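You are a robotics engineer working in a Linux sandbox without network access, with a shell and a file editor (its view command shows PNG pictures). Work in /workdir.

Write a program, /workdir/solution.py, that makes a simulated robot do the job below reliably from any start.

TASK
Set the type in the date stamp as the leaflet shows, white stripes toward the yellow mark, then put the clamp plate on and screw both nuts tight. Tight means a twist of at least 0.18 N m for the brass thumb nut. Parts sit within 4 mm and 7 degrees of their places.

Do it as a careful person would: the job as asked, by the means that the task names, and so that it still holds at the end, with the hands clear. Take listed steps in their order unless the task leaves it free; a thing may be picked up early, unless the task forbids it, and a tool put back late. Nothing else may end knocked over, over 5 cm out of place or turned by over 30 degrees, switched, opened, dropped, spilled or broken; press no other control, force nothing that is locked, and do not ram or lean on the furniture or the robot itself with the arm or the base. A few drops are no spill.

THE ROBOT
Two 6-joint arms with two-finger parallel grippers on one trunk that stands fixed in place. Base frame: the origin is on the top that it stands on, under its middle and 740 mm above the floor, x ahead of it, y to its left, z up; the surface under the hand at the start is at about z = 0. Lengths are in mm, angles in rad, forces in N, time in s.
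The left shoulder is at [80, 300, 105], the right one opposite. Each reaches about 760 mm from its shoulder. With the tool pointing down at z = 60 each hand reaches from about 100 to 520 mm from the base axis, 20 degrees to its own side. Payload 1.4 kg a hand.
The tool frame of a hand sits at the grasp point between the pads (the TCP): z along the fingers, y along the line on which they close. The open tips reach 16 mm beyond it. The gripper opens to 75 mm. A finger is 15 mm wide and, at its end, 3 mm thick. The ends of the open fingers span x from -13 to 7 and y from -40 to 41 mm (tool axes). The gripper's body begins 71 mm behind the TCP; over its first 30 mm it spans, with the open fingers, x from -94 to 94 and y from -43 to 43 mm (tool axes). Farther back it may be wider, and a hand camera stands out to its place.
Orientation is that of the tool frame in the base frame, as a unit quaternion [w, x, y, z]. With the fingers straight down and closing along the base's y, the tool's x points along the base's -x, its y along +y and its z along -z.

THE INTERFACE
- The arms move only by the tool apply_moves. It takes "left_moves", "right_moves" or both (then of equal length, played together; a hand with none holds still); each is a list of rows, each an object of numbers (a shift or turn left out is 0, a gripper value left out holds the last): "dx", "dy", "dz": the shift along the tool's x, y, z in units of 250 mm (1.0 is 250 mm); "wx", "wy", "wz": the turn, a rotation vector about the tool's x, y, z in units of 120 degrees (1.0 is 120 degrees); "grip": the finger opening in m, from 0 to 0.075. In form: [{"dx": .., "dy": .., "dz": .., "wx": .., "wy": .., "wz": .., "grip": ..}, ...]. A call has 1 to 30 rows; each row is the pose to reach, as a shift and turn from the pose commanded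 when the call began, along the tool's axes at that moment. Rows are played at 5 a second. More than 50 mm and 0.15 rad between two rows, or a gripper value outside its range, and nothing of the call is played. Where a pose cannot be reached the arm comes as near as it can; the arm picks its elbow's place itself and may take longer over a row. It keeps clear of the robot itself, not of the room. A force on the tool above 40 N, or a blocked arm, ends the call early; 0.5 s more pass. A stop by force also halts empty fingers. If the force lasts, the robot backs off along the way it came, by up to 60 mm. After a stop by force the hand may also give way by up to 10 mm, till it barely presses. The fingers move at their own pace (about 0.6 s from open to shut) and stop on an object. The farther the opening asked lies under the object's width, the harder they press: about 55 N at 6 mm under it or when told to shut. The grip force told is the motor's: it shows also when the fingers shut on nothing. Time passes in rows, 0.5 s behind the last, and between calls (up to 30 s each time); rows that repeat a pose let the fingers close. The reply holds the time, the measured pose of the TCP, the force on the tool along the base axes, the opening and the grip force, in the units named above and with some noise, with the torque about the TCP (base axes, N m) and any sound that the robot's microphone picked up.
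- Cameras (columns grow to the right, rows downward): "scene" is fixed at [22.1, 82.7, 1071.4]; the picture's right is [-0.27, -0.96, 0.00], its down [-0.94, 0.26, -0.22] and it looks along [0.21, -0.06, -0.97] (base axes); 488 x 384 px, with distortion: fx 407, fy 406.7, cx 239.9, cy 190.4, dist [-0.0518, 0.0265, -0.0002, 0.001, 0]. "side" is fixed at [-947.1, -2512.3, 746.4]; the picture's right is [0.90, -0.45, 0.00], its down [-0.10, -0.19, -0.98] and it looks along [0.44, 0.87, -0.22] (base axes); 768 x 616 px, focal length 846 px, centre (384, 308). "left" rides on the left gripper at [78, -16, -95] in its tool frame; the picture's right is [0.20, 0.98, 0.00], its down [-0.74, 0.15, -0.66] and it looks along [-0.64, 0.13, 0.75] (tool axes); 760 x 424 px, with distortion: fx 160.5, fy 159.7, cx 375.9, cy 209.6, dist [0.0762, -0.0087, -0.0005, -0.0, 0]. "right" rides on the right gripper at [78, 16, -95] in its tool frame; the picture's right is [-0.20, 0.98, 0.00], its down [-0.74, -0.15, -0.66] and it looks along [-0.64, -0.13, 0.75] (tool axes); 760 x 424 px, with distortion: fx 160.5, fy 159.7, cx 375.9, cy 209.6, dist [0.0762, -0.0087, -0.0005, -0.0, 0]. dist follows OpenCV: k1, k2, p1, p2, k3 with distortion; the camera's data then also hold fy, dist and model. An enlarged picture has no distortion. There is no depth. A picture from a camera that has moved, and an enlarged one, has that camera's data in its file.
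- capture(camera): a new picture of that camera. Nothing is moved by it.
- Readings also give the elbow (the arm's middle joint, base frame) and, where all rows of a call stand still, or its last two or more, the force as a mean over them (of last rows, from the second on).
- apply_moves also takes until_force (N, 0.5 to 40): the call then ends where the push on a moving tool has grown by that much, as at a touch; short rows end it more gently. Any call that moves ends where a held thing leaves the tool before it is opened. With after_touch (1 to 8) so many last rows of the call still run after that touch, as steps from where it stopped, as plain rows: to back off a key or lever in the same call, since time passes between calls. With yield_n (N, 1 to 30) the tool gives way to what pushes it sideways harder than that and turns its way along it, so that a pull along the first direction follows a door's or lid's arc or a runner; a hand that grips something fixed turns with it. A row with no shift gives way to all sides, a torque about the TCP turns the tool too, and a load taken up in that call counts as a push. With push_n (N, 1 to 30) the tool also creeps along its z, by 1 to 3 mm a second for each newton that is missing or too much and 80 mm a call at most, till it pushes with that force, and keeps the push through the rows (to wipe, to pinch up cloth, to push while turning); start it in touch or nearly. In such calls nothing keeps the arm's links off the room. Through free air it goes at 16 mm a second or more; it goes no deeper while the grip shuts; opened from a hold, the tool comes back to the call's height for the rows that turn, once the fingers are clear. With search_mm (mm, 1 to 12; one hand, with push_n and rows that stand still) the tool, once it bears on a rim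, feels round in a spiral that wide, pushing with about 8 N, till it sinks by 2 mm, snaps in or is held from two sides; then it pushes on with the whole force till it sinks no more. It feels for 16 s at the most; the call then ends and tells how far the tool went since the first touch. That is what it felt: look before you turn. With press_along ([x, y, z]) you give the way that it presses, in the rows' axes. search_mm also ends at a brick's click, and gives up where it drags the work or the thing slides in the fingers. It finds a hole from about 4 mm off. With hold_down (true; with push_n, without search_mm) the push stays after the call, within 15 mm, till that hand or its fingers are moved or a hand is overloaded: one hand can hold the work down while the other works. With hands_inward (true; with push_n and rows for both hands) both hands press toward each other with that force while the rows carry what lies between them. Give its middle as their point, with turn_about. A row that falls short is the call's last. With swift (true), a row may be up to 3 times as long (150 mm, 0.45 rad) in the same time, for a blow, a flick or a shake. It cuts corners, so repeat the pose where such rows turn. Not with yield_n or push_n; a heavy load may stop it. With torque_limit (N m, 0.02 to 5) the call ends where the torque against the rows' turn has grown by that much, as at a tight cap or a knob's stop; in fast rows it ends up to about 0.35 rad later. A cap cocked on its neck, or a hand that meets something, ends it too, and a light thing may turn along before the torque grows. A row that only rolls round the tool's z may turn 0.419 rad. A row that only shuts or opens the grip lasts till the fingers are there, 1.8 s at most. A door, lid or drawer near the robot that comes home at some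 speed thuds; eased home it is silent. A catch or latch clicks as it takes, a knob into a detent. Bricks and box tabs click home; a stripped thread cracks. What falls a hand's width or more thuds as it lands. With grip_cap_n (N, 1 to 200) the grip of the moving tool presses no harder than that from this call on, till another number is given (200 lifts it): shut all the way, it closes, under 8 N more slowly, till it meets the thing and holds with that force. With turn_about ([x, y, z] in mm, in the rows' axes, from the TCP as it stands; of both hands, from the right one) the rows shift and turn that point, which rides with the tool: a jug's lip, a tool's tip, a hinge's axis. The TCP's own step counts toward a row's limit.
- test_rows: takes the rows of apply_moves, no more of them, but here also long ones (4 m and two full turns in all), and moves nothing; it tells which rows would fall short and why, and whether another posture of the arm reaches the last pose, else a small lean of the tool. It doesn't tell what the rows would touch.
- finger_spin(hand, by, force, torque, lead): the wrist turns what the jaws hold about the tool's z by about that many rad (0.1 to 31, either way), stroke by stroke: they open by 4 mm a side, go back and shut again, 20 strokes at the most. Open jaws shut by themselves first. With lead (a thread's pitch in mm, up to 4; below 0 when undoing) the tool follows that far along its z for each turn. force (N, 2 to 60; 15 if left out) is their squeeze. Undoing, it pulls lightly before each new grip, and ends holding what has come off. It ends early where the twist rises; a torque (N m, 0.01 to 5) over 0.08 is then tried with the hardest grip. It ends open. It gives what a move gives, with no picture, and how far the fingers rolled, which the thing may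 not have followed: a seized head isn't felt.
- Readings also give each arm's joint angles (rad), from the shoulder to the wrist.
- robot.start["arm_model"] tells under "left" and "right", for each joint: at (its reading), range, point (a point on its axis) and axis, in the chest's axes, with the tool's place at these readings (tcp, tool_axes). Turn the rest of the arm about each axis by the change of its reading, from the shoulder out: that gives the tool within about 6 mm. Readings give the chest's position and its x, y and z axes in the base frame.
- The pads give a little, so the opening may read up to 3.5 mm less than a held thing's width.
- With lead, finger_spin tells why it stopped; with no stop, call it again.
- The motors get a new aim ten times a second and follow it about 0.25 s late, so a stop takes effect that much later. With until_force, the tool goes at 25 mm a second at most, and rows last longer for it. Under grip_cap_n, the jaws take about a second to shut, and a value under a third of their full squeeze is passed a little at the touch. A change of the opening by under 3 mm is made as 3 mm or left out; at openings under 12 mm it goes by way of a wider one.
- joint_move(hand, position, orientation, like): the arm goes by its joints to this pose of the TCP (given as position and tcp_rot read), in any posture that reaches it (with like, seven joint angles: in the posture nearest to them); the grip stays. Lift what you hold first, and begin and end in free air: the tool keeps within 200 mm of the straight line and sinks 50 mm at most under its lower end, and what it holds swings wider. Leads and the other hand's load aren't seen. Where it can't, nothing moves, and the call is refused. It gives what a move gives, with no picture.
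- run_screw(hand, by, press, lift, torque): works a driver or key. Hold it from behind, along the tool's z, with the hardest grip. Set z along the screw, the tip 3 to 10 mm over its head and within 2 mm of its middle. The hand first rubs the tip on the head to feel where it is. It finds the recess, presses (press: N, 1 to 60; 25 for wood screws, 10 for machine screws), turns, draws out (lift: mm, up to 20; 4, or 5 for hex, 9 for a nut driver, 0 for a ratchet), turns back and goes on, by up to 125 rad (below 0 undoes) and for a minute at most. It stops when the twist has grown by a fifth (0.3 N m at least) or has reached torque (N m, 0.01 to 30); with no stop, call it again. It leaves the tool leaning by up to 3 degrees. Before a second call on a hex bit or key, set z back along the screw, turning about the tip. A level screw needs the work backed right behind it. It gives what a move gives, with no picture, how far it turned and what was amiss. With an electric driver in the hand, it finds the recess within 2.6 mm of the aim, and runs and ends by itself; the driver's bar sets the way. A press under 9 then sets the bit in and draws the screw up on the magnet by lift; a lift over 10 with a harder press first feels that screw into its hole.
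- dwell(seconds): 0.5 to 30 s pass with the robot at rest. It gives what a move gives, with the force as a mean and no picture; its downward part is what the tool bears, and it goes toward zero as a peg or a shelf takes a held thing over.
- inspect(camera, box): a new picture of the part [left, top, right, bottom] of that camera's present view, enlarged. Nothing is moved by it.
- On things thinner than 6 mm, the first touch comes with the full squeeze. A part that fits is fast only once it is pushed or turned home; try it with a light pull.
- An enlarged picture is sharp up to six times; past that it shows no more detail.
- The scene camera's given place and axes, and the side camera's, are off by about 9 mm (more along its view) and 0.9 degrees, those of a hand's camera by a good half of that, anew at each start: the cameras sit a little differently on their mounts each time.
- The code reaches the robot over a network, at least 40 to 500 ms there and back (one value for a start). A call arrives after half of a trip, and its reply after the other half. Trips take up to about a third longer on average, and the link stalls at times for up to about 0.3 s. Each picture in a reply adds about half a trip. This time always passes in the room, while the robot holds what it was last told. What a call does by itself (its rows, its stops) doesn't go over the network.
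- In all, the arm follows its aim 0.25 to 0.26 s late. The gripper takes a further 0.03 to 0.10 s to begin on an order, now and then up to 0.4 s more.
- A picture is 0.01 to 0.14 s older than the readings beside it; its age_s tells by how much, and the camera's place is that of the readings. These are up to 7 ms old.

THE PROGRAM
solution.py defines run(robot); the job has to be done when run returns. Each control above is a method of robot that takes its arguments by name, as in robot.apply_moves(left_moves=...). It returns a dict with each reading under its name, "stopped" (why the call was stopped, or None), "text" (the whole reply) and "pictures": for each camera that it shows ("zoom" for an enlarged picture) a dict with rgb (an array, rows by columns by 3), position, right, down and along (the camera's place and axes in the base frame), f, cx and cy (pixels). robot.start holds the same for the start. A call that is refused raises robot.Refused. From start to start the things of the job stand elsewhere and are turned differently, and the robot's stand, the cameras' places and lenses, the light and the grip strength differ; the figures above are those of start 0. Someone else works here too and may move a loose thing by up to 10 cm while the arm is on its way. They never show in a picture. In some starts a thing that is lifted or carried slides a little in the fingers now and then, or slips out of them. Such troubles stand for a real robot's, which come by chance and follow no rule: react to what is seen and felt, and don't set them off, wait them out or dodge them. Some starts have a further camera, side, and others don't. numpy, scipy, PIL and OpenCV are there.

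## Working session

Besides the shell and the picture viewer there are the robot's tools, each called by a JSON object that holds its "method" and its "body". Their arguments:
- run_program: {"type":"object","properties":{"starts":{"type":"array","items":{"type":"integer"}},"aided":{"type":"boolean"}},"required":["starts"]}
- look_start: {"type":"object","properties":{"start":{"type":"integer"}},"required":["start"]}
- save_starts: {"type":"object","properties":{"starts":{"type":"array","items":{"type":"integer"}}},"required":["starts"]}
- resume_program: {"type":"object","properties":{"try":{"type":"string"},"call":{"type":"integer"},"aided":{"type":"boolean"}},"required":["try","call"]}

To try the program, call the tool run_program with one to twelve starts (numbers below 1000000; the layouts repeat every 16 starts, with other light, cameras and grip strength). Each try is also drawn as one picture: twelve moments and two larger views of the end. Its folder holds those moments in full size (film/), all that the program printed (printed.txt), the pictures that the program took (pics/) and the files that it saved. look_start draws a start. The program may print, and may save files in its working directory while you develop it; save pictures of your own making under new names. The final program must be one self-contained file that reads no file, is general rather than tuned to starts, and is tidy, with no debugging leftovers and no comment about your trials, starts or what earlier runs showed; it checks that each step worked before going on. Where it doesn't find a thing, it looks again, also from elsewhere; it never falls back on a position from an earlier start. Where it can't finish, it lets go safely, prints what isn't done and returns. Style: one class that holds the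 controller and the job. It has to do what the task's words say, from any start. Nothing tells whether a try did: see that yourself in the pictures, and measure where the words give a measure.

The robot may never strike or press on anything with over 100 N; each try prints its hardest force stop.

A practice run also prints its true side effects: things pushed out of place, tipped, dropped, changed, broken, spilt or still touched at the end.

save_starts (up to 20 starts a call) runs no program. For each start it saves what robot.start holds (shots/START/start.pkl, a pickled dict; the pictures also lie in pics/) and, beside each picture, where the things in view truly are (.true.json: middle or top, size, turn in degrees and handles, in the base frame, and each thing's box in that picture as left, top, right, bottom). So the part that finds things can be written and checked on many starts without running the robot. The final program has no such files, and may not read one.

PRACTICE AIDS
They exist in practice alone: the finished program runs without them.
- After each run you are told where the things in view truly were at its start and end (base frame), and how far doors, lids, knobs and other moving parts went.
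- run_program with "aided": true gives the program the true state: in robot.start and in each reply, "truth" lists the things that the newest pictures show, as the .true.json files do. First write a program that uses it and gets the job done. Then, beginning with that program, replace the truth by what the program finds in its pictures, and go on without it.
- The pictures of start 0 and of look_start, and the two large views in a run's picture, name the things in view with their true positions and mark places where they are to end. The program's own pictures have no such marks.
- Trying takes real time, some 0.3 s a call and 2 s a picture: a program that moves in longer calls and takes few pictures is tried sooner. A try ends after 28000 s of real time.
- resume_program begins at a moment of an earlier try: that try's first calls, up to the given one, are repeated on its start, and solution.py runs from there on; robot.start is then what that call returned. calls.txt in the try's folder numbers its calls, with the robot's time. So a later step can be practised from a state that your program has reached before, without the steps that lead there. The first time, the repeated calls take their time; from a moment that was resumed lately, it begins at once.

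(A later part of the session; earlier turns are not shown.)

```bash
cd /workdir; cat src/a_math.py
```

```text
"""Set the type in the date stamp, put the clamp plate on and screw both nuts tight.

One Kalman filter holds the poses of the parts together with the errors of the cameras and of the
joint readings; it is fed by fitting the parts' outlines to enlarged pictures.  A small planner
chooses hand and grasp, and sets a part down to take it anew where no single grasp will do.
Lengths are in mm, angles in rad, and poses are 4 x 4 matrices.
"""
import itertools
from types import SimpleNamespace as Record

import cv2
import numpy as np
from numpy.linalg import inv, norm
from scipy.spatial import ConvexHull
from scipy.spatial.transform import Rotation

X, Y, Z = np.eye(3)
SAME = np.eye(4)


# ---------------------------------------------------------------------------------- geometry

def pose(shift=(0, 0, 0), turn=(0, 0, 0)):
    result = np.eye(4)
    result[:3, :3] = cv2.Rodrigues(np.array(turn, float))[0]
    result[:3, 3] = shift
    return result


def moved(frame, step):
    """The frame after a step (shift, rotation vector) along its own axes."""
    return frame @ pose(step[:3], step[3:])


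def between(first, second):
    """The step that takes one frame to another."""
    change = inv(first) @ second
    return np.r_[change[:3, 3], Rotation.from_matrix(change[:3, :3]).as_rotvec()]


def adjoint(local):
    """The matrix that turns a small step of a frame into that of a frame riding on it."""
    result = np.kron(np.eye(2), local[:3, :3].T)
    result[:3, 3:] = local[:3, :3].T @ np.cross(local[:3, 3], np.eye(3))
    return result


def carry(frame, points):
    return np.asarray(points) @ np.swapaxes(frame[..., :3, :3], -1, -2) + frame[..., None, :3, 3]


def unit(vectors):
    return vectors / norm(vectors, axis=-1, keepdims=True)


def spins(count):
    return np.array([pose(turn=2 * np.pi * k / count * Z) for k in range(count)])


def box(xs, ys, zs):
    return np.array(list(itertools.product(xs, ys, zs)), float)


def rectangle(xs, ys, z):
    return box(xs, ys, [z])[[0, 1, 3, 2]]


def ring(radius, height, count=24):
    return carry(spins(count), [[radius, 0, height]])[:, 0]


def apart(centres, radii, other_centres, other_radii):
    """The least distance between two groups of spheres, for one such pair or many."""
    distances = norm(centres[..., :, None, :] - other_centres[..., None, :, :], axis=-1)
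    return (distances - radii[:, None] - other_radii).min((-1, -2))


def outside(obstacles, centres, radii):
    """How far groups of spheres stay out of solids that are given as (planes, margin)."""
    points = np.c_[centres.reshape(-1, 3), np.ones(centres.size // 3)].T.astype(np.float32)
    room = np.min([(planes.astype(np.float32) @ points).max(0) - margin
                   for planes, margin in obstacles], 0)
    return (room.reshape(centres.shape[:-1]) - radii).min(-1)


def solid(points):
    """The planes (outward normal, offset) that bound the convex hull of the points."""
    return np.unique(ConvexHull(points).equations.round(5), axis=0)


def entry(planes, eye, points, margin=0.0):
    """Where rays from the eye enter a solid: 1 at the points, infinite where they miss it."""
    gap = margin - planes @ np.r_[eye, 1]
    rate = (points - eye) @ planes[:, :3].T + 1e-9
    first = np.where(rate < 0, gap / rate, 0).max(-1)
    last = np.where(rate > 0, gap / rate, np.inf).min(-1)
    return np.where(first < last, first, np.inf)


# --------------------------------------------------------------------------------- the robot

UPPER_ARM, FOREARM, WRIST, HAND, OFFSET = 264.0, (245.0, 0.0, 60.0), 73.95, 166.3, 44.0
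LINKS = [((0, 0, 0), Z), ((20, 0, 0), Y), ((0, 0, UPPER_ARM), Y), (FOREARM, Y),
         ((WRIST, 0, 0), Z), ((0, 0, 0), X)]
FLANGE = pose((HAND, 0, -OFFSET), np.pi / 2 * Y)
DOWN = pose(turn=np.pi * Y)
JOINT_ZERO = np.array([0, 0, np.pi / 2, 0, np.pi / 2, 0])
JOINT_SIGNS = {"left": (-1, 1, 1, 1, 1, -1), "right": (1, 1, 1, 1, -1, 1)}
# First guess of reading minus command for falling and for rising joints; refined as the arm moves.
JOINT_LAG = 1e-3 * np.array([[4, 13, 11, 9, 7, 6], [-4, -9, -9, -7, -6, -6]])
FOLDED, RAISED = np.array([[0, -0.35, 0.32, 1.25, 0, 0], [0, -0.35, -0.35, 1.3, 0, 0]])
# A finger's cross sections: z, least and greatest x, thickness.
FINGER = [(16, -5.5, 5.1, 2.9), (13.6, -8.3, 5.15, 3.3), (-9, -25.7, 5.7, 7), (-50, -58, 10, 21),
          (-71, -90, 10, 21)]
# The mast between the arms leans back from its foot and bears a head.
MAST = [np.vstack([ring(50, 0, 12), ring(50, 55, 12), ring(36, 90, 12)]),
        np.vstack([ring(20, 90, 8), ring(20, 545, 8) - 180 * X]),
        np.vstack([ring(20, 545, 8) - 180 * X, box((-200, -80), (-40, 40), (625, 710))])]
BASE_PLATE = box((-37, 37), (-101, 101), (-105, -93))
# How far the robot keeps a hand from the spheres of an upper arm, from the elbow down to the foot.
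GUARDS = np.array([0, 0, 0, 0, 8, 34, 20])


def arm_frames(base, joints):
    """The frames of the six joints and of the tool, for one posture or many."""
    joints = np.asarray(joints)
    frames = [base]
    for k, (offset, axis) in enumerate(LINKS):
        angle = joints[..., k, None, None]
        cross = np.pad(np.cross(np.eye(3), axis), (0, 1))
        frames.append(frames[-1] @ (pose(offset) + np.sin(angle) * cross
                                    + (1 - np.cos(angle)) * (cross @ cross)))
    return frames[1:] + [frames[-1] @ FLANGE]


def arm_joints(base, tool):
    """The elbow-up posture for one tool pose or many; NaN beyond the arm's length."""
    along, across = tool[..., :3, 2], tool[..., :3, 0]
    centre = tool[..., :3, 3] - HAND * along - OFFSET * across - base[:3, 3]
    swing = np.arctan2(centre[..., 1], centre[..., 0])
    ahead = np.stack([np.cos(swing), np.sin(swing), 0 * swing], -1)
    aside = np.cross(Z, ahead)
    bend = np.arcsin(np.clip((along * aside).sum(-1), -1, 1))
    pitch = np.arctan2(-along[..., 2], (along * ahead).sum(-1))
    out = norm(centre[..., :2], axis=-1) - LINKS[1][0][0] - WRIST * np.cos(pitch)
    up = centre[..., 2] + WRIST * np.sin(pitch)
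    span = np.hypot(out, up)
    cosine = (UPPER_ARM ** 2 + span ** 2 - norm(FOREARM) ** 2) / (2 * UPPER_ARM * span)
    shoulder = np.arctan2(out, up) - np.arccos(np.where(abs(cosine) < 1, cosine, np.nan))
    forearm = np.arctan2(FOREARM[2], FOREARM[0]) - np.arctan2(
        up - UPPER_ARM * np.cos(shoulder), out - UPPER_ARM * np.sin(shoulder))
    below = -np.sin(pitch)[..., None] * ahead - np.cos(pitch)[..., None] * Z
    roll = np.arctan2((across * np.cross(along, below)).sum(-1), (across * below).sum(-1))
    return np.stack([swing, shoulder, forearm - shoulder, pitch - forearm, bend, roll], -1)


def finger_points(sections, side, gap):
    return np.vstack([box((back, front), side * (gap / 2 + np.array([0, thick])), [z])
                      for z, back, front, thick in sections])


def hand_spheres(side, gap):
    """Spheres (x, y, z, radius) in the tool frame that cover fingers, gripper and camera."""
    finger = [(3.5, 14.5, 1.5), (-4.5, 14.5, 1.5), (3, 7, 2.7), (-4, 7, 2.7), (-11, 7, 2.7),
              (2, -4, 4), (-8, -4, 4), (-18, -4, 4), (1, -19, 7), (-13, -19, 7), (-27, -19, 7),
              (0, -38, 11), (-20, -38, 11), (-40, -38, 11), (-4, -58, 14), (-34, -58, 14),
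              (-64, -60, 14)]
    spheres = [(x, s * (gap / 2 + 0.8 * r), z, r) for s in (-1, 1) for x, z, r in finger]
    spheres += [(x, y, -90, 23) for x in (-74, -44, -12) for y in (-24, 24)]
    spheres += [(-OFFSET, 0, -128, 40), (10, -8 * side, -132, 16), (45, -12 * side, -118, 16),
                (80, -16 * side, -97, 20)]
    return np.array(spheres)


# --------------------------------------------------------------------------------- the parts

SLOT_FLOOR, HOLDER_TOP, STUD_TOP, STUD_X, SLOT_Y = 20.0, 30.0, 47.0, 104.0, 15.0
BLOCK_HEIGHT, PLATE_THICKNESS, NUT_HEIGHT = 33.0, 8.0, 14.0
# A nut takes the thread this high over the plate. The twist (N m) that it is given is twice the
# 0.18 asked, as the torque is reckoned from the motors.
THREAD_LENGTH, THREAD_PITCH, NUT_TWIST = 6.0, 1.0, 0.36
# The leaflet's steps: the red row away from the yellow mark, then the blue one, each from the
# left as seen from the mark.
ROWS = {"red": SLOT_Y, "blue": -SLOT_Y}
BLOCK_LENGTHS = {"year": 36, "month": 28, "day": 19, "word": 46}
# The short blocks go in first, while there is room beside them for the fingers.
SETTING_ORDER = ("day", "month", "year", "word")
# For each kind of edge: the mix of red, green and blue that drops across it from inside to
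# outside (None where any change counts), how large a drop is a clear one as a share of the
# picture's brightness, and how much the edge has to say on whether a fit is right.
EDGE_KINDS = {"red": ((1, -1.15, 0), 0.15, 1), "blue": ((-1, 0, 1), 0.15, 1),
              "brass": ((0.5, 0.5, -1.25), 0.15, 0.15), "dark": ((-0.33, -0.33, -0.33), 0.25, 1),
              "hollow": ((-0.33, -0.33, -0.33), 0.07, 1), "rim": ((0.33, 0.33, 0.33), 0.1, 1),
              "steel": ((0.33, 0.33, 0.33), 0.15, 1), "face": (None, 0.12, 1),
              "bore": (None, 0.07, 2)}


def tints(rgb, level):
    """For each colour of the parts, where the pixels have it."""
    red, green, blue = np.moveaxis(np.log(rgb + 8), -1, 0)
    return {"red": (red - green > 0.45) & (green - blue < 0.45), "blue": blue - red > 0.25,
            "brass": (green - blue > 0.7) & (red - green < 0.7),
            "dark": rgb.mean(-1) < 0.65 * level}


def hull_edges(points, kind):
    """Edges of a convex body; each is in outline where just one of its faces is seen."""
    hull = ConvexHull(points)
    faces = hull.equations
    return [(*points[np.delete(hull.simplices[i], k)], faces[i], faces[j],
             faces[i, :3] + faces[j, :3], kind)
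            for i, others in enumerate(hull.neighbors) for k, j in enumerate(others)
            if i < j and faces[i, :3] @ faces[j, :3] < 0.999]


def flat_edges(corners, kind, up=1):
    """Edges of a polygon that lies in a top face, or in a bottom face."""
    face, never = up * np.r_[Z, -corners[0, 2]], np.array([0, 0, 0, -1])
    return [(a, b, face, never, (a + b) / 2 - corners.mean(0), kind)
            for a, b in zip(corners, np.roll(corners, 1, 0))]


def make_shape(colour, bodies, edges, spacing, rounding=0.0):
    """A union of convex bodies with points along its edges."""
    samples = []
    for a, b, *rest in edges:
        count = max(1, round(norm(b - a) / spacing))
        samples += [(a + (b - a) * (k + 0.5) / count, (b - a) / count, *rest) for k in range(count)]
    point, stride, face, other_face, outward, kind = map(np.array, zip(*samples))
    corners = np.vstack(bodies)
    low, high = corners.min(0) - rounding, corners.max(0) + rounding
    return Record(colour=colour, corners=corners, rounding=rounding, top=bodies[0][:, 2].max(),
                  centre=(low + high) / 2, radius=norm(high - low) / 2,
                  solids=[solid(body) - [0, 0, 0, rounding] for body in bodies],
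                  bounds=solid(corners) - [0, 0, 0, rounding], point=point, stride=stride,
                  face=face, other_face=other_face, outward=outward, kind=kind,
                  grasps=[], rests=[SAME], twins=SAME[None], mark=None, guesses=[SAME])


def make_grasps(closing, width, point, pinch, leans):
    """Grasps that put the tool's point `pinch` on `point`, leaning about the closing line."""
    return [Record(tool=pose(point, turn * Z) @ pose(turn=np.radians(lean) * Y) @ DOWN
                   @ pose(-np.array(pinch)), width=width)
            for turn in closing for lean in leans]


def block_shape(colour, length):
    inner = np.array([-1, 1]) * (length / 2 - 0.8)
    bodies = [box(inner, (-8.2, 8.2), (0.8, 9.2)), box(inner, (-6.2, 6.2), (0.8, BLOCK_HEIGHT - 0.8))]
    shape = make_shape(colour, bodies, [e for b in bodies for e in hull_edges(b, colour)], 1.6, 0.8)
    leans, from_below = (0, -12, 12, 24, 34, 42, 48, -24, -42, 66, -66), (132, -132, 156, -156, 180)
    for lean in leans:    # the fingertips stay above the foot
        height = 23.5 + 4.5 * abs(np.sin(np.radians(lean)))
        shape.grasps += make_grasps((0, np.pi), 14, (0, 0, height), (-5, 0, 8), [lean])
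    shape.grasps += make_grasps((0, np.pi), 18, (0, 0, 5), (-5, 0, 8), from_below)
    shape.grasps += make_grasps((np.pi / 2, -np.pi / 2), length, (0, 0, 17), (0, 0, 13), leans + from_below)
    lying = [(1.66 * X), (-1.66 * X), (np.pi / 2 * Y), (-np.pi / 2 * Y), (np.pi * X)]
    for turn in lying:
        points = carry(pose(turn=turn), shape.corners)
        shape.rests.append(pose((*-points.mean(0)[:2], 0.8 - points[:, 2].min()), turn))
    shape.mark = Record(y=7.1, half=0.3 * length, z=23, plain=14, height=4.5, mix=(0, 1, 0))
    return shape


def nut_shape():
    """A knurled wheel on a hub. The knurl mirrors what is round it; the flat faces show better."""
    wheel = np.vstack([ring(12.8, 4), ring(12.8, NUT_HEIGHT)])
    hub = np.vstack([ring(8, 0, 8), ring(8, 4, 8)])
    edges = (hull_edges(wheel, "brass")
             + flat_edges(ring(12.35, NUT_HEIGHT), "face") + flat_edges(ring(3.3, NUT_HEIGHT, 12), "bore")
             + flat_edges(ring(12.35, 4), "face", -1) + flat_edges(ring(7.8, 0), "bore", -1))
    shape = make_shape("brass", [wheel, hub], edges, 2)
    leans = (0, -12, 12, 24, 34, 42, 48, -24, -42, 132, 140, -132, -140)
    shape.grasps = make_grasps([0], 26, (0, 0, 7), (0, 0, 12), leans)
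    shape.rests += [pose((0, 0, 12.8), np.pi / 2 * Y) @ pose(-7 * Z), pose(NUT_HEIGHT * Z, np.pi * Y)]
    shape.twins = spins(24)
    return shape


def plate_shape(seated=False):
    """A frame with two windows; once it is seated, the type fills them and only its rim shows."""
    spans = [((-122, -66), (-29, 29)), ((66, 122), (-29, 29)), ((-122, 122), (-29, -22.75)),
             ((-122, 122), (22.75, 29)), ((-122, 122), (-7.25, 7.25))]
    bodies = [box(*np.array([xs, ys, (0, PLATE_THICKNESS)]) + (1, -1)) for xs, ys in spans]
    edges = [edge for body in bodies for edge in hull_edges(body, "dark")]
    if seated:
        edges = [(a, b, *rest) for a, b, *rest in hull_edges(np.vstack(bodies), "dark")
                 if max(a[2], b[2]) > 2 or a[0] == b[0]]    # the long sides are mirrored in the holder
        edges += flat_edges(rectangle((-121, 121), (-28, 28), PLATE_THICKNESS - 1), "face")
    shape = make_shape("dark", bodies, edges, 3, 1.0)
    shape.grasps = make_grasps([0], 58, (0, 0, 1.5), (0, 0, 16), (0, -10, 10, 20, -20, 30))
    shape.twins = spins(2)
    return shape


def holder_shape():
    edges = flat_edges(rectangle((-122, 122), (-31, 31), HOLDER_TOP), "rim")
    for y in ROWS.values():
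        edges += flat_edges(rectangle((-66, 66), (y - 9.8, y + 9.8), HOLDER_TOP), "hollow")
    studs = [box((x - 3, x + 3), (-3, 3), (HOLDER_TOP, STUD_TOP)) for x in (-STUD_X, STUD_X)]
    shape = make_shape("grey", [box((-122, 122), (-31, 31), (0, HOLDER_TOP)), *studs], edges, 3)
    shape.grasps = make_grasps((0, np.pi), 62, (0, 0, 8), (-3, 0, 16), (0, -12, 12, 24))
    shape.mark = Record(y=31.3, half=52, z=12, plain=26, height=10, mix=(0, 1, -1))
    return shape


def stud_shape():
    """What shows of a stud above the clamp plate."""
    body = np.vstack([ring(3, HOLDER_TOP + PLATE_THICKNESS, 12), ring(3, STUD_TOP - 0.8, 12),
                      ring(2.2, STUD_TOP, 12)])
    shape = make_shape("steel", [body], hull_edges(body, "steel"), 0.5)
    shape.guesses += [pose(shift) for shift in ring(2.5, 0, 6)]
    return shape


def fingertip_shape(gap):
    bodies = [finger_points(FINGER[:3], side, gap) for side in (-1, 1)]
    edges = [e for b in bodies for e in hull_edges(b, "dark") if max(e[0][2], e[1][2]) > 0]
    return make_shape("dark", bodies, edges, 0.8)


def lattice(xs, ys, z, weights):
    """Template points for a search: x, y, z and the weights of greyness and of darkness."""
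    return [(x, y, z, *weights) for x in xs for y in ys]


def slab_template(z, weights, bare):
    """The holder or the plate; unless it is bare, only its ends count."""
    xs = np.linspace(-112, 112, 9) if bare else np.array([-114, -98, -82, 82, 98, 114])
    against = -0.9 * np.array(weights)
    return np.array(lattice(xs, (-24, 0, 24), z, weights) + lattice(xs, (-42, 42), z, against)
                    + lattice((-134, 134), np.linspace(-24, 24, 5), z, against))


def leaflet_template():
    """A pale sheet that slopes up from the table, with rows of dark pictures on it."""
    xs = np.linspace(-190, 190, 11)
    rows = [(xs, z, (0.5, -0.5)) for z in (18, 96, 140)]
    rows += [(xs, 208, (0.5, 0)), ((-70, -40, -10, 20, 85, 115, 145, 175), 60, (0, 1.6)),
             ((125, 155, 185), 178, (0, 1.2))]
    sheet = [point for row, z, weights in rows for point in lattice(row, [0.59 * z - 96], z, weights)]
    return np.array(sheet + lattice(xs, [-114], 0, (-1.4, 0))
                    + lattice((-232, 232), (-95, -70), 0, (-1.6, 0)))


LEAFLET = np.vstack([box((-210, 210), (-97, 97), [0]), box((-210, 210), (55, 70), [266])])
```

```bash
cd /workdir; cat src/b_see.py
```

```text
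class DateStampJob:
    """The controller (estimating, seeing, moving, planning) and the job that is done with it."""

    def __init__(self, robot):
        self.robot = robot
        self.random = np.random.default_rng(0)
        self.covariance = np.zeros((0, 0))
        self.nodes = []
        self.lenses = robot.start["pictures"]
        place = self.given_pose(self.lenses["scene"])
        self.cameras = {"scene": self.add_node("scene camera", None, place, 12, 0.013)}
        self.arms = [self.add_arm("left", 1), self.add_arm("right", -1)]
        self.holder = self.add_part("holder", holder_shape(), [])
        self.blocks = []
        for colour, y in ROWS.items():
            ends = dict(zip(BLOCK_LENGTHS, np.cumsum(list(BLOCK_LENGTHS.values()))))
            for name in SETTING_ORDER:
                length = BLOCK_LENGTHS[name]
                place = pose((ends[name] - length / 2 - max(ends.values()) / 2, y, SLOT_FLOOR))
                self.blocks.append(self.add_part(f"{colour} {name} block",
                                                 block_shape(colour, length), [place]))
        self.plate = self.add_part("clamp plate", plate_shape(), [pose(HOLDER_TOP * Z)])
        studs = [pose((x, 0, HOLDER_TOP + PLATE_THICKNESS)) for x in (-STUD_X, STUD_X)]
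        self.nuts = [self.add_part(f"nut {k}", nut_shape(), studs) for k in (1, 2)]
        self.parts = [self.holder, *self.blocks, self.plate, *self.nuts]
        # Fixed obstacles: bounding planes and the distance to keep from them.
        self.mast = [(solid(points), 16) for points in MAST]
        self.body = self.mast + [(solid(carry(arm.base, BASE_PLATE)), 3) for arm in self.arms]
        self.fixtures = {}
        self.leaflet = None
        self.table = None
        self.tight = []

    # ------------------------------------------------------------------------- estimating

    def add_state(self, deviations):
        known = len(self.covariance)
        self.covariance = np.pad(self.covariance, (0, len(deviations)))
        self.covariance[known:, known:] = np.diag(np.square(deviations))
        return slice(known, known + len(deviations))

    def add_node(self, name, parent, local, shift_error, turn_error):
        """A frame whose pose on its parent (a part, an arm, or None for the base) is estimated."""
        state = self.add_state(np.repeat([shift_error, turn_error], 3))
        node = Record(name=name, parent=parent, local=local, state=state)
        self.nodes.append(node)
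        return node

    def add_part(self, name, shape, places):
        part = self.add_node(name, None, SAME, 1, 1)
        vars(part).update(shape=shape, places=places, known=False, upset=False, facing=0, failures=[],
                          shoves=0)
        return part

    def add_arm(self, name, side):
        ranges = np.delete(self.robot.start["arm_model"][name]["range"], 2, 0)
        lowest, highest = np.sort((ranges.T - JOINT_ZERO) * JOINT_SIGNS[name], 0)
        lowest[2] = -1.08    # the elbow stays bent
        arm = Record(name=name, side=side, base=pose((60, 300 * side, 105)), lowest=lowest,
                     highest=highest, offset=np.zeros(6), drift=np.zeros(6),
                     offsets=self.add_state([0.03] * 6), drifts=self.add_state([0.004] * 6),
                     lag=JOINT_LAG.copy(), rising=np.ones(6, int), held=None, astray=True,
                     refusals=[])
        self.read(arm, self.robot.start)
        arm.command = arm.reading
        arm.pictured = (arm.reading, arm.rising)
        arm.mount = pose((77.8, -16.1 * side, -95.1))
        along = unit(np.array([-0.643, 0.1335 * side, 0.7543]))
        right = unit(np.cross(along, Z))
        arm.mount[:3, :3] = np.c_[right, np.cross(along, right), along]
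        self.cameras[name] = self.add_node(name + " camera", arm, arm.mount, 4.5, 0.007)
        return arm

    def read(self, arm, reply):
        tool = pose(reply[arm.name + "_position"])
        tool[:3, :3] = Rotation.from_quat(np.roll(reply[arm.name + "_tcp_rot"], -1)).as_matrix()
        arm.reading = arm_joints(arm.base, tool)
        arm.gap, arm.angles = reply[arm.name + "_finger_gap"], reply[arm.name + "_joint angles"]
        arm.twist = reply[arm.name + "_moment"][2]

    @staticmethod
    def posture(arm):
        """The true joint angles as far as they are known."""
        return arm.reading + arm.offset + arm.drift

    def where(self, node):
        """The pose of a part, a camera or an arm's tool in the base frame."""
        if node is None:
            return SAME
        if hasattr(node, "reading"):
            return arm_frames(node.base, self.posture(node))[-1]
        return self.where(node.parent) @ node.local

    def sensitivity(self, node):
        """How that pose changes with the filter's state."""
        result = np.zeros((6, len(self.covariance)))
        if hasattr(node, "reading"):
            *frames, tool = arm_frames(node.base, self.posture(node))
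            result[:, node.offsets] = result[:, node.drifts] = np.transpose(
                [adjoint(inv(frame) @ tool)[:, 3:] @ axis for frame, (_, axis) in zip(frames, LINKS)])
        elif node is not None:
            result = adjoint(node.local) @ self.sensitivity(node.parent)
            if node.state is not None:
                result[:, node.state] += np.eye(6)
        return result

    def expectation(self, part, camera):
        """A part's pose as seen from a camera, with its sensitivity and its covariance."""
        seen = inv(self.where(camera)) @ self.where(part)
        slope = self.sensitivity(part) - adjoint(seen) @ self.sensitivity(camera)
        return seen, slope, slope @ self.covariance @ slope.T

    def loosen(self, part, deviations, forget=False):
        """Add doubt to a part's pose: shifts and turns along and about its parent's axes."""
        if forget:
            self.covariance[part.state] = 0
            self.covariance[:, part.state] = 0
        axes = np.kron(np.eye(2), part.local[:3, :3])
        self.covariance[part.state, part.state] += axes.T @ np.diag(np.square(deviations)) @ axes

    def attach(self, part, parent, place, deviations):
        """Note that a part now rides on `parent`, at about this pose in the base frame."""
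        part.parent, part.local, part.known = parent, inv(self.where(parent)) @ place, True
        self.loosen(part, deviations, forget=True)

    def relabel(self, part, twin):
        """Describe a part by a frame in which it looks the same."""
        part.local = part.local @ twin
        self.covariance[part.state] = adjoint(twin) @ self.covariance[part.state]
        self.covariance[:, part.state] = self.covariance[:, part.state] @ adjoint(twin).T

    def absorb(self, part, camera, fit):
        """The iterated Kalman update with a fitted outline."""
        total = np.zeros(len(self.covariance))
        for _ in range(3):
            seen, slope, spread = self.expectation(part, camera)
            gain = self.covariance @ slope.T @ inv(np.eye(6) + fit.information @ spread)
            step = gain @ (fit.information @ (between(seen, fit.seen) + slope @ total) + fit.pull) - total
            total += step
            for node in self.nodes:
                node.local = moved(node.local, step[node.state])
            for arm in self.arms:
                arm.offset, arm.drift = arm.offset + step[arm.offsets], arm.drift + step[arm.drifts]
        self.covariance -= gain @ fit.information @ slope @ self.covariance
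        self.covariance = (self.covariance + self.covariance.T) / 2

    def age(self, arm):
        """Sag and backlash change with the posture and with the way that each joint last went."""
        reading, rising = arm.pictured
        travel = norm(arm.reading - reading)
        kept = np.exp(-travel)
        arm.drift = kept * arm.drift
        self.covariance[arm.drifts] *= kept
        self.covariance[:, arm.drifts] *= kept
        self.covariance[arm.drifts, arm.drifts] += np.diag(
            0.004 ** 2 * (1 - kept ** 2 + (rising != arm.rising)) + min(travel + 0.0005, 0.0015) ** 2)
        arm.pictured = (arm.reading, arm.rising)

    # ----------------------------------------------------------------------------- seeing

    @staticmethod
    def given_pose(picture):
        result = pose(picture["position"])
        axes = np.c_[picture["right"], picture["down"], picture["along"]]
        result[:3, :3] = Rotation.from_matrix(axes).as_matrix()
        return result

    def lens_pixels(self, name, points):
        """Where points in a camera's frame lie in its plain, distorted picture."""
        lens = self.lenses[name]
        matrix = np.array([[lens["f"], 0, lens["cx"]], [0, lens.get("fy", lens["f"]), lens["cy"]], Z])
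        rays = np.c_[np.clip(points[:, :2] / np.maximum(points[:, 2:], 1), -2, 2), np.ones(len(points))]
        return cv2.projectPoints(rays, np.zeros(3), np.zeros(3), matrix,
                                 np.array(lens.get("dist", [0] * 5), float))[0][:, 0]

    def photo(self, name, points=None, border=0, corner=None):
        """An undistorted picture: of all in view, enlarged round some points, or of one corner."""
        camera = self.cameras[name]
        size = np.array(self.lenses[name]["rgb"].shape[1::-1])
        low, high = np.zeros(2), size
        if corner is not None:
            low = 0.44 * size * corner
            high = low + 0.56 * size
        if points is not None:
            points = np.vstack([points + step for step in np.r_[np.eye(3), -np.eye(3)] * border])
            pixels = np.clip(self.lens_pixels(name, carry(inv(self.where(camera)), points)), 0, size)
            half = size * np.clip((np.ptp(pixels, axis=0) / size).max(), 1 / 6, 1) / 2
            middle = np.clip((pixels.min(0) + pixels.max(0)) / 2, half, size - half)
            low, high = middle - half, middle + half
        reply = self.robot.inspect(camera=name, box=[int(v) for v in (*low, *high)])
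        picture = reply["pictures"]["zoom"]
        arm = camera.parent
        if arm is not None:
            arm.reading = arm_joints(arm.base, self.given_pose(picture) @ inv(arm.mount))
            self.age(arm)
        rgb = cv2.GaussianBlur(picture["rgb"].astype(np.float32), (0, 0), 0.7)
        return Record(name=name, camera=camera, rgb=rgb, f=picture["f"],
                      level=np.percentile(rgb.mean(2), 65), size=np.array(rgb.shape[1::-1]),
                      centre=np.array([picture["cx"], picture["cy"]]))

    @staticmethod
    def pixels(view, points):
        return points[..., :2] / np.maximum(points[..., 2:], 1) * view.f + view.centre

    @staticmethod
    def sample(image, pixels):
        grid = pixels.reshape(len(pixels), -1, 2).astype(np.float32)
        values = cv2.remap(image, grid, None, cv2.INTER_LINEAR, borderMode=cv2.BORDER_REPLICATE)
        return values.reshape(pixels.shape[:-1] + image.shape[2:])

    def ground(self, view, pixel, height):
        """The point at that height in the base frame which a pixel shows."""
        camera = self.where(view.camera)
        ray = camera[:3, :3] @ np.r_[(pixel - view.centre) / view.f, 1]
        return camera[:3, 3] + ray * (height - camera[2, 3]) / min(ray[2], -1e-3)

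    def behind_robot(self, camera, points, margin=0):
        """Which points a camera can't see for the arms, its own fingers or the mast."""
        eye = self.where(camera)[:3, 3]
        rays, lengths = unit(points - eye), norm(points - eye, axis=1)
        hidden = np.zeros(len(points), bool)
        for planes, _ in self.mast:
            hidden |= entry(planes, eye, points, margin) < 1
        for arm in self.arms:
            centres, radii = self.spheres(arm, self.posture(arm), arm.gap)
            if camera.parent is arm:
                keep = (norm(centres - eye, axis=1) > radii + 55) & (radii > 20)
                centres, radii = centres[keep], radii[keep]
                to_tool = inv(self.where(arm))
                for side, sections in itertools.product((-1, 1), (FINGER[:3], FINGER[2:])):
                    planes = solid(finger_points(sections, side, arm.gap))
                    hidden |= entry(planes @ to_tool, eye, points, 1.2) < 1
            along = rays @ (centres - eye).T
            near = ((centres - eye) ** 2).sum(1) - along ** 2 < (radii + margin) ** 2
            hidden |= (near & (along > 0) & (along < lengths[:, None])).any(1)
        return hidden

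    def hidden(self, part, camera, points):
        """Which points are covered, or stand against something of the part's own colour."""
        if part.name == "fingertips":
            return np.zeros(len(points), bool)
        eye = self.where(camera)[:3, 3]
        hidden = self.behind_robot(camera, points)
        if "leaflet" in self.fixtures:
            hidden |= entry(self.fixtures["leaflet"][0], eye, points) < 1
        for other in self.parts:
            if other.known and other is not (self.holder if part.name == "stud" else part):
                to_other = inv(self.where(other))
                limit = np.inf if other.shape.colour == part.shape.colour else 1
                margin = -2 if other is self.holder and part is self.plate else 0.8
                for planes in other.shape.solids:
                    hidden |= entry(planes @ to_other, eye, points, margin) < limit
        return hidden

    def outline(self, part, view, seen):
        """The points of a part's outline that a picture should show if it has this pose."""
        shape, eye = part.shape, inv(seen)[:, 3]
        keep = (shape.face @ eye > 0) != (shape.other_face @ eye > 0)
        point, kind = shape.point[keep], shape.kind[keep]
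        across = np.cross(unit(point - eye[:3]), shape.stride[keep])
        out = unit(across) * np.sign((across * shape.outward[keep]).sum(1))[:, None]
        point = point + shape.rounding * out
        probe = point + 0.7 * out
        free = np.all([entry(planes, eye[:3], probe) == np.inf for planes in shape.solids], 0)
        in_camera = carry(seen, point)
        pixel = self.pixels(view, in_camera)
        keep = ((free | (kind != shape.colour)) & (in_camera[:, 2] > 15)
                & (pixel > 4).all(1) & (pixel < view.size - 5).all(1))
        scale = view.f / np.maximum(in_camera[:, 2], 1)
        weight = np.minimum(norm(across, axis=1) * scale / 4, 1) * [EDGE_KINDS[name][2] for name in kind]
        whole = weight[free | (kind != shape.colour)].sum()
        keep[keep] = ~self.hidden(part, view.camera, carry(self.where(view.camera) @ seen, probe[keep]))
        normal = (out @ seen[:3, :3].T)[keep, :2]
        scale = scale[keep] / norm(normal, axis=1)
        slope = np.c_[out, np.cross(point, out)][keep] * scale[:, None]
        if shape.colour == "brass":
            slope[:, 5] = 0
        return Record(pixel=pixel[keep], normal=unit(normal), slope=slope, scale=scale,
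                      kind=kind[keep], weight=weight[keep], share=weight[keep].sum() / whole)

    def edge_scores(self, view, outline, reach):
< truncated lines 282-419 >
...esult = []
        for part in parts:
            shape = part.shape
            for rest in shape.rests:
                places = spins(48) @ rest
                height = carry(rest, [shape.centre])[0, 2]
                places[:, :2, 3] += self.ground(view, blob.middle, height)[:2]
                pixels = self.pixels(view, carry(to_camera @ places, shape.corners))
                excess = extent - (pixels @ fan.T).max(1) - shape.rounding * blob.scale
                shift = excess @ fan * 2 / len(fan)
                excess -= shift @ fan.T
                excess -= np.clip(excess.mean(1, keepdims=True), -1.5, 1.5)
                misfit = excess.std(1) / blob.scale + abs(excess.mean(1)) / blob.scale / 2
                best = misfit.argmin()
                places[best, :3, 3] += (self.ground(view, blob.middle + shift[best], height)
                                        - self.ground(view, blob.middle, height))
                result.append((misfit[best] + 0.8 * (rest[2, 2] < 0.9), part, places[best]))
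        return sorted(result, key=lambda guess: guess[0])

    def try_guess(self, part, view, place, error):
        """Fit a part that is supposed to rest at about this place."""
        seen = inv(self.where(view.camera)) @ place
        slope = adjoint(seen) @ self.sensitivity(view.camera)
        axes = np.kron(np.eye(2), place[:3, :3])
        spread = axes.T @ np.diag(np.square([error, error, 0.5, 0.01, 0.01, error / part.shape.radius])) @ axes
        ray = np.r_[unit(inv(seen)[:3, 3]), 0, 0, 0]
        doubt = slope @ self.covariance @ slope.T
        spread[3:, 3:] += doubt[3:, 3:]
        return self.fit(part, view, seen, spread + 2 * np.outer(ray, ray) * np.trace(doubt[:3, :3]))

    def accept_guess(self, part, view, place, fit):
        """Take over a fit that was made from a guess: the part was moved if it isn't where it was."""
        seen, _, spread = self.expectation(part, view.camera)
        twin = min(spins(2), key=lambda twin: norm(between(seen, fit.seen @ twin)[3:]))
        if part in self.nuts:
            twin = twin @ pose(turn=between(fit.seen @ twin, seen)[5] * Z)
        fit.seen, turn = fit.seen @ twin, adjoint(twin)
        fit.information, fit.pull = turn @ fit.information @ turn.T, turn @ fit.pull
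        offset = between(seen, fit.seen)
        doubt = spread + inv(fit.information + np.diag(np.repeat([0.01, 30], 3)))
        if not part.known or offset @ inv(doubt) @ offset > 25:
            for other in self.loose():
                if norm(self.where(other)[:3, 3] - place[:3, 3]) < 12:
                    other.known = False
            self.attach(part, None, place @ twin, (40, 40, 0.4, 0.004, 0.004, 0.3))
            part.facing = 0
        self.absorb(part, view.camera, fit)
        self.read_mark(part, view)

    def loose(self):
        return [part for part in self.parts if part.known and part.parent is None]

    def whole(self, view, blob, colour):
        """Whether a blob is neither cut by the picture's border nor partly covered."""
        rim = blob.rim + 2.5 * blob.scale * unit(blob.rim - blob.middle + 1e-6)
        if (rim < 1).any() or (rim > view.size - 2).any():
            return False
        points = np.array([self.ground(view, pixel, 6) for pixel in rim])
        eye = self.where(view.camera)[:3, 3]
        covered = any((entry(part.shape.solids[0] @ inv(self.where(part)), eye, points, -3) < 1).any()
                      for part in self.parts if part.known and part.shape.colour != colour)
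        margin = 16 if view.name == "scene" else 3
        return not covered and not self.behind_robot(view.camera, points, margin).any()

    def identify(self, view, blob, colour):
        """Make out which part a blob of an enlarged picture is, and take its pose; gives the part."""
        parts = [p for p in self.parts if p.shape.colour == colour and (p.parent is None or not p.known)]
        if colour == "brass":
            parts = sorted(parts, key=lambda p: norm(self.where(p)[:3, 3] - blob.spot) if p.known else 45)[:1]
        trials = []
        for misfit, part, place in self.guesses(view, blob, parts)[:3] * self.whole(view, blob, colour):
            fit = self.try_guess(part, view, place, 1.5) if misfit < 2.5 else None
            if self.convincing(fit) and fit.share > 0.55 and fit.support > 0.75:
                unlikely = 0.2 * (place[2, 2] < 0.9 and not part.upset)
                if place[2, 2] < -0.9:    # upside down, a nut shows all the same edges, and its hub
                    unlikely += -0.5 if part in self.nuts else 0.05
                trials.append((fit.support - 0.1 * misfit - unlikely, part, place, fit))
        if not trials:
            return None
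        _, part, place, fit = max(trials, key=lambda trial: trial[0])
        self.accept_guess(part, view, place, fit)
        return part

    def scan(self, view, template, cell, yaws):
        """The places on the table at which a template of greyness and darkness matches best."""
        xs, ys = np.arange(-400, 1150, cell), np.arange(-950, 1000, cell)
        floor = np.stack(np.meshgrid(xs, ys, [0.0], indexing="ij"), -1)[:, :, 0]
        layers = {}
        for z in sorted({0, *template[:, 2]}):
            points = (floor + z * Z).reshape(-1, 3)
            in_camera = carry(inv(self.where(view.camera)), points)
            pixels = self.pixels(view, in_camera)
            shown = (in_camera[:, 2] > 20) & (pixels > 0).all(1) & (pixels < view.size - 1).all(1)
            shown[shown] = ~self.behind_robot(view.camera, points[shown], 10)
            rgb = np.log(self.sample(view.rgb, pixels.reshape(len(xs), -1, 2)) + 8)
            looks = np.stack([rgb[..., 2] - rgb[..., 0], -rgb.mean(2)], -1)
            shown = shown.reshape(looks.shape[:2])
            if z == 0:
                table = np.median(looks[shown & (norm(floor[..., :2] - (280, 50), axis=2) < 320)], axis=0)
            grey, dark = np.moveaxis(np.clip((looks - table - (0.08, 0.45)) / (0.06, 0.25), -1, 1), -1, 0)
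            layers[z] = np.stack([np.minimum(grey, -dark), dark]).astype(np.float32) * shown
        rim = int(np.ceil(norm(template[:, :2], axis=1).max() / cell))
        total = np.zeros((len(yaws), len(xs) - 2 * rim, len(ys) - 2 * rim), np.float32)
        for sums, yaw in zip(total, yaws):
            cells = rim + np.rint(carry(pose(turn=yaw * Z), template[:, :3])[:, :2] / cell).astype(int)
            for (i, j), (z, *weights) in zip(cells, template[:, 2:]):
                for layer, weight in zip(layers[z], weights):
                    if weight:
                        sums += np.float32(weight) * layer[i:i + sums.shape[0], j:j + sums.shape[1]]
        found, apart = [], int(50 / cell)
        for _ in range(4):
            k, i, j = np.unravel_index(total.argmax(), total.shape)
            found.append((total[k, i, j] / abs(template[:, 3:]).sum(),
                          pose((xs[i + rim], ys[j + rim], 0), yaws[k] * Z)))
            total[:, max(i - apart, 0):i + apart, max(j - apart, 0):j + apart] = -np.inf
        return found

    def find_leaflet(self, view):
        """Find the leaflet, which stands with its back to a wall; tells how well it matched."""
        score, place = self.scan(view, leaflet_template(), 10, np.radians(np.arange(-210, 31, 3)))[0]
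        if self.leaflet is None or score > self.leaflet.score:
            self.leaflet = Record(score=score, seen=inv(self.where(view.camera)) @ place)
        return self.leaflet.score

    def map_room(self):
        """Fence off the leaflet, the wall behind it, and all that is well to the side of the things."""
        place = self.where(self.cameras["scene"]) @ self.leaflet.seen
        self.fixtures["leaflet"] = (solid(LEAFLET) @ inv(place), 12)
        self.fixtures["wall"] = (np.array([[0, -1, 0, 100]]) @ inv(place), 12)
        points = np.vstack([carry(place, box((-190, 190), [-100], [0])), [0, 0, 0],
                            *(arm.base[:3, 3] for arm in self.arms),
                            *(carry(self.where(part), part.shape.corners) for part in self.loose())])
        self.table = solid(np.vstack([points * (1, 1, 0) + z * Z for z in (-900, 900)]))
        for name, way in (("left side", -place[:3, 0]), ("right side", place[:3, 0])):
            self.fixtures[name] = (np.r_[-way, (points @ way).max() + 150][None], 5)

    def discover(self, name):
        """Take a closer look at all that a camera shows and that isn't accounted for."""
        if not self.holder.known and self.holder.facing:
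            self.holder.known = self.follow_holder(name, 5)
        view = self.photo(name)
        for part, weights in ((self.plate, (0, 1)), (self.holder, (1, 0))):
            if not part.known:
                bare = all(other.parent is not part for other in self.parts)
                template = slab_template(part.shape.top, weights, bare)
                for score, place in self.scan(view, template, 5, np.radians(np.arange(0, 180, 4))):
                    if score > 0.42 and not part.known:
                        close = self.photo(name, carry(place, part.shape.corners), 25)
                        fit = self.try_guess(part, close, place, 4)
                        if self.convincing(fit) and fit.share > 0.45 and fit.support > 0.72:
                            self.accept_guess(part, close, place, fit)
        corners = [(0, 0), (0, 1), (1, 0), (1, 1)] if name == "scene" else []
        for corner in [None, *corners]:
            if all(part.known for part in self.blocks + self.nuts):
                break
            view = view if corner is None else self.photo(name, corner=corner)
            for blob, colour in self.strangers(view):
                if self.whole(view, blob, colour):
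                    self.notice(self.photo(name, blob.spot[None], 50))

    def strangers(self, view):
        """The blobs of a picture where no part of their colour (nor the yellow mark) is known to be."""
        for colour in ("red", "blue", "brass"):
            for blob in self.blobs(view, colour):
                eye = self.where(view.camera)[:3, 3]
                if all(entry(part.shape.bounds @ inv(self.where(part)), eye, blob.spot[None], 2)[0] == np.inf
                       for part in self.parts if part.known
                       and (part.shape.colour == colour or (part is self.holder and colour == "brass"))):
                    yield blob, colour

    def notice(self, view):
        for blob, colour in self.strangers(view):
            self.identify(view, blob, colour)

    def register(self, name):
        """Line a camera up roughly, by the shift that brings most of its blobs onto known parts."""
        view = self.photo(name)
        pairs = [(part, blob) for colour in ("red", "blue", "brass") for blob in self.blobs(view, colour)
                 for part in self.loose() if part.shape.colour == colour and blob.scale > 0.35
                 and norm((blob.spot - self.where(part)[:3, 3])[:2]) < 75 and self.whole(view, blob, colour)]
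        if not pairs:
            return
        centres = np.array([carry(self.where(part), [part.shape.centre])[0] for part, _ in pairs])
        shifts = np.array([self.ground(view, blob.middle, centre[2]) for (_, blob), centre in zip(pairs, centres)])
        shifts -= centres
        agree = norm(shifts[:, None] - shifts, axis=2) < 8 + 0.08 * norm(centres[:, None] - centres, axis=2)
        for k in np.flatnonzero(agree[np.argmax(agree.sum(1) - norm(shifts, axis=1) / 40)]):
            part, blob = pairs[k]
            seen, _, spread = self.expectation(part, view.camera)
            centre = carry(seen, [part.shape.centre])[0]
            ray = unit(np.r_[(blob.middle - view.centre) / view.f, 1])
            step = np.r_[seen[:3, :3].T @ (ray * (ray @ centre) - centre), 0, 0, 0]
            across = np.pad(np.eye(3) - np.outer(ray @ seen[:3, :3], ray @ seen[:3, :3]), (0, 3))
            if step @ inv(spread + 16 * np.eye(6)) @ step < 14:
                self.absorb(part, view.camera, Record(seen=moved(seen, step), information=across / 16, pull=0))

    def close_up(self, name, part, border=10):
        doubt = np.trace(self.expectation(part, self.cameras[name])[2][:3, :3]) ** 0.5
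        return self.photo(name, carry(self.where(part), part.shape.corners), border + 2 * doubt)

    def look(self, name, part):
        """Picture a part and refine its pose; tells whether it was made out."""
        view = self.close_up(name, part)
        colour = part.shape.colour
        if part.parent is None and colour in ("red", "blue", "brass"):
            for blob in sorted(self.blobs(view, colour),
                               key=lambda blob: norm(blob.spot - self.where(part)[:3, 3]))[:2]:
                if self.identify(view, blob, colour) is part:
                    return True
        return part.known and self.track(part, view)

    def follow_holder(self, name, shift):
        """Refine the holder's pose, as it may have slid; once the plate is on, that is what shows of it."""
        self.loosen(self.holder, shift * np.array([1, 1, 0, 0, 0, 0.007]))
        shown = self.plate if self.plate.parent is self.holder else self.holder
        return self.track(shown, self.close_up(name, shown))

    def fills(self, block, view):
        """Whether a block's colour shows where it should stand; None if that place is hidden."""
        half = block.shape.corners[:, 0].max() - 2
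        points = carry(self.where(block), box(np.linspace(-half, half, 9), (-5, 0, 5), (16, 22, 28)))
        pixels = self.pixels(view, carry(inv(self.where(view.camera)), points))
        clear = ~self.hidden(block, view.camera, points) & ((pixels > 0) & (pixels < view.size)).all(1)
        if clear.sum() < 10:
            return None
        return tints(self.sample(view.rgb, pixels[clear]), view.level)[block.shape.colour].mean() > 0.2

    def find_fingertips(self, arm):
        """The fingertips in a hand's picture show how its camera sits."""
        tips = Record(name="fingertips", parent=arm, local=SAME, state=None, shape=fingertip_shape(arm.gap))
        return self.track(tips, self.close_up(arm.name, tips, 0))

    def spheres(self, arm, joints, gap):
        """Centres and radii of spheres that cover an arm from hand to foot, for one posture or many."""
        frames = arm_frames(arm.base, joints)
        hand = hand_spheres(arm.side, gap)
        links = [(frames[6], hand),
                 (frames[3], np.array([(WRIST, 0, 0, 36), (66, 0, 64, 41), (0, 0, 0, 40)])),
                 (frames[2], np.array([(x, 0, 60, 36) for x in (50, 95, 140, 185)] + [(15, 0, 35, 48)])),
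                 (frames[1], np.array([(0, 0, 255, 50)] + [(0, 0, z, 36) for z in (200, 150, 100, 50, 0)])),
                 (frames[0], np.array([(0, 0, -62, 40)]))]
        return (np.concatenate([carry(frame, balls[:, :3]) for frame, balls in links], -2),
                np.concatenate([balls[:, 3] for _, balls in links]))
```

```bash
cd /workdir; sed -n 280,422p src/b_see.py
```

```text
    def edge_scores(self, view, outline, reach):
        """Along each outline point's normal: how clear an edge is at each pixel, and its exact place."""
        steps = np.arange(-reach - 3, reach + 4)
        normal = outline.normal[:, None, None]
        grid = (outline.pixel[:, None, None] + normal * steps[:, None, None]
                + normal[..., ::-1] * [1, -1] * np.array([[-2], [0], [2]]))
        profile = self.sample(view.rgb, grid).mean(2)
        drop = (profile[:, :-4] + profile[:, 1:-3] - profile[:, 3:-1] - profile[:, 4:]) / (2 * view.level)
        inside = tints(profile[:, :-6], view.level)
        strength = np.zeros(drop.shape[:2])
        allowed = np.ones((len(drop), 2 * reach + 1), bool)
        for kind, (mix, clear, _) in EDGE_KINDS.items():
            rows = outline.kind == kind
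            strength[rows] = (drop[rows] @ mix if mix else norm(drop[rows], axis=2)) / clear
            if kind == "rim":
                strength[rows] = np.hypot(strength[rows], drop[rows] @ (-0.9, 0, 1.1) / 0.05)
            if kind in inside:
                allowed[rows] = inside[kind][rows]
        before, here, after = strength[:, :-2], strength[:, 1:-1], strength[:, 2:]
        peak = allowed & (here >= before) & (here > after) & (here > 0.35)
        exact = steps[3:-3] + 0.5 * (before - after) / np.minimum(before - 2 * here + after, -1e-9)
        return np.where(peak, here / (here + 0.7), 0).astype(np.float32), np.where(peak, exact, 0)

    def rough_fit(self, part, view, seen, spread):
        """Search the likely poses for the one whose outline meets most edges."""
        outline = self.outline(part, view, seen)
        if len(outline.pixel) < 12:
            return seen
        wander = np.sqrt(((outline.slope @ spread) * outline.slope).sum(1).mean())
        reach = int(np.clip(4 * wander + 4, 8, 110))
        scores = self.edge_scores(view, outline, reach)[0]
        weight = 60 * outline.weight / outline.weight.sum()
        mean, cover, firmness = np.zeros(6), 1.5 * spread, inv(spread)
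        for blur in np.geomspace(max(wander / 2.5, 1.5), 1.2, 8):
            table = np.minimum(cv2.GaussianBlur(scores, (0, 1), blur) * 2.5 * blur, 0.8)
            steps = mean + self.random.normal(size=(700, 6)) @ np.linalg.cholesky(cover).T
            columns = np.clip(np.rint(steps @ outline.slope.T).astype(int) + reach, 0, 2 * reach)
            merit = table[np.arange(len(table)), columns] @ weight - (steps @ firmness * steps).sum(1) / 4
            best = steps[np.argsort(-merit)[:30]]
            mean, cover = best[:10].mean(0), 1.3 * np.cov(best.T) + 0.05 * cover
        return moved(seen, mean)

    def fit(self, part, view, expected, spread):
        """Fit a part's outline to a picture, near the pose expected; None if it doesn't show."""
        spread = spread + np.diag(np.repeat([0.3, 0.003], 3) ** 2)
        seen, firmness = self.rough_fit(part, view, expected, spread), inv(spread)
        for tolerance in (4, 2.5, 1.5, 1):
            outline = self.outline(part, view, seen)
            if outline.weight.sum() < 8:
                return None
            scores, places = self.edge_scores(view, outline, 12)
            width = tolerance * np.hypot(0.7, 0.2 * outline.scale)
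            best = (scores / (1 + (places / width[:, None] / 1.5) ** 4)).argmax(1)
            score, miss = (table[np.arange(len(best)), best] for table in (scores, places))
            trust = (score > 0) * outline.weight / (0.3 ** 2 + (0.15 * outline.scale) ** 2)
            trust *= min(1, 20 / outline.weight.sum())
            step = np.zeros(6)
            for _ in range(3):
                error = miss - outline.slope @ step
                weighted = outline.slope.T * trust / (1 + (error / width) ** 2) ** 2
                information = weighted @ outline.slope
                step = np.linalg.solve(information + firmness,
                                       weighted @ miss - firmness @ between(expected, seen))
            seen = moved(seen, step)
        error = miss - outline.slope @ step
        offset = between(expected, seen)
        good = (score > 0) & (abs(error) < 1.5 * width)
        support = np.average(good, weights=outline.weight)
        return Record(seen=seen, information=information, pull=weighted @ error, outline=outline,
                      share=outline.share, support=support, good=good,
                      surprise=offset @ firmness @ offset)

    @staticmethod
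    def convincing(fit):
        return fit is not None and fit.support > 0.62 and fit.share > 0.12 and fit.surprise < 30

    def track(self, part, view):
        """Refine a part's pose from a picture; tells whether it is where it was thought to be."""
        seen, _, spread = self.expectation(part, view.camera)
        fits = [self.fit(part, view, seen @ guess, spread) for guess in part.shape.guesses]
        fits = [fit for fit in fits if self.convincing(fit)]
        if not fits:
            return False
        self.absorb(part, view.camera, max(fits, key=lambda fit: fit.support * fit.share ** 0.3))
        self.read_mark(part, view)
        return True

    def read_mark(self, part, view):
        """See on which long side the stripe or yellow mark is, and count that side as -y."""
        mark, place = part.shape.mark, self.where(part)
        if mark is None:
            return
        seen = inv(self.where(view.camera)) @ place
        eye = inv(seen)[:3, 3]
        side = np.sign(eye[1])
        heights = [mark.plain, *(mark.z + mark.height * np.linspace(-0.75, 0.75, 7))]
        points = np.array([box(np.linspace(-mark.half, mark.half, 15), [side * mark.y], [z]) for z in heights])
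        pixels = self.pixels(view, carry(seen, points))
        clear = ~self.hidden(part, view.camera, carry(place, points).reshape(-1, 3)).reshape(points.shape[:2])
        clear = (clear & (pixels > 2).all(2) & (pixels < view.size - 3).all(2)).all(0)
        if abs(eye[1]) < mark.y or clear.sum() < 7:
            return
        lengthwise = unit(pixels[-1, -1] - pixels[-1, 0])
        thickness = abs((pixels[-2, 7] - pixels[2, 7]) @ (lengthwise[::-1] * [1, -1]))
        lines = np.median(np.log(self.sample(view.rgb, pixels[:, clear]) + 8) @ mark.mix, axis=1)
        contrast = lines[1:].max() - lines[0]
        if contrast > 0.5 and thickness > 3:
            part.facing -= 2 * side
        elif contrast < 0.2 and thickness > 6 and abs(unit(eye)[1]) > 0.3:
            part.facing += side
        if part.facing < 0 and part.parent not in self.arms:
            part.facing *= -1
            self.relabel(part, pose(turn=np.pi * Z))

    def blobs(self, view, colour):
        """Patches of a colour that are about as large as a block or a nut and lie near the table."""
        mask = tints(view.rgb, view.level)[colour].astype(np.uint8)
        eye = self.where(view.camera)[:3, 3]
        join = 2 * int(1.5 * view.f / norm(eye - self.ground(view, view.size / 2, 12)) + 1) + 1
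        mask = cv2.morphologyEx(mask, cv2.MORPH_CLOSE, np.ones((join, join), np.uint8))
        found = []
        for contour in cv2.findContours(mask, cv2.RETR_EXTERNAL, cv2.CHAIN_APPROX_SIMPLE)[0]:
            rim = cv2.convexHull(contour)[:, 0].astype(float)
            middle = (rim.min(0) + rim.max(0)) / 2
            spot = self.ground(view, middle, 12)
            scale = view.f / carry(inv(self.where(view.camera)), [spot])[0, 2]
            area = (cv2.contourArea(contour) + cv2.arcLength(contour, True) / 2) / scale ** 2
            in_reach = min(norm((spot - arm.base[:3, 3])[:2]) for arm in self.arms) < 830 and spot[0] > -130
            printed = entry(self.fixtures["leaflet"][0], eye, spot[None], -8)[0] < 1
            if 70 < area < 6000 and in_reach and not printed:
                found.append(Record(rim=rim, middle=middle, spot=spot, scale=scale))
        return found

    def guesses(self, view, blob, parts):
        """Which of these parts, resting how, would look like the blob: (misfit, part, pose), best first."""
        fan = ring(1, 0)[:, :2]
        extent = (blob.rim @ fan.T).max(0) + 0.5
        to_camera = inv(self.where(view.camera))
        result = []
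        for part in parts:
            shape = part.shape
            for rest in shape.rests:
```

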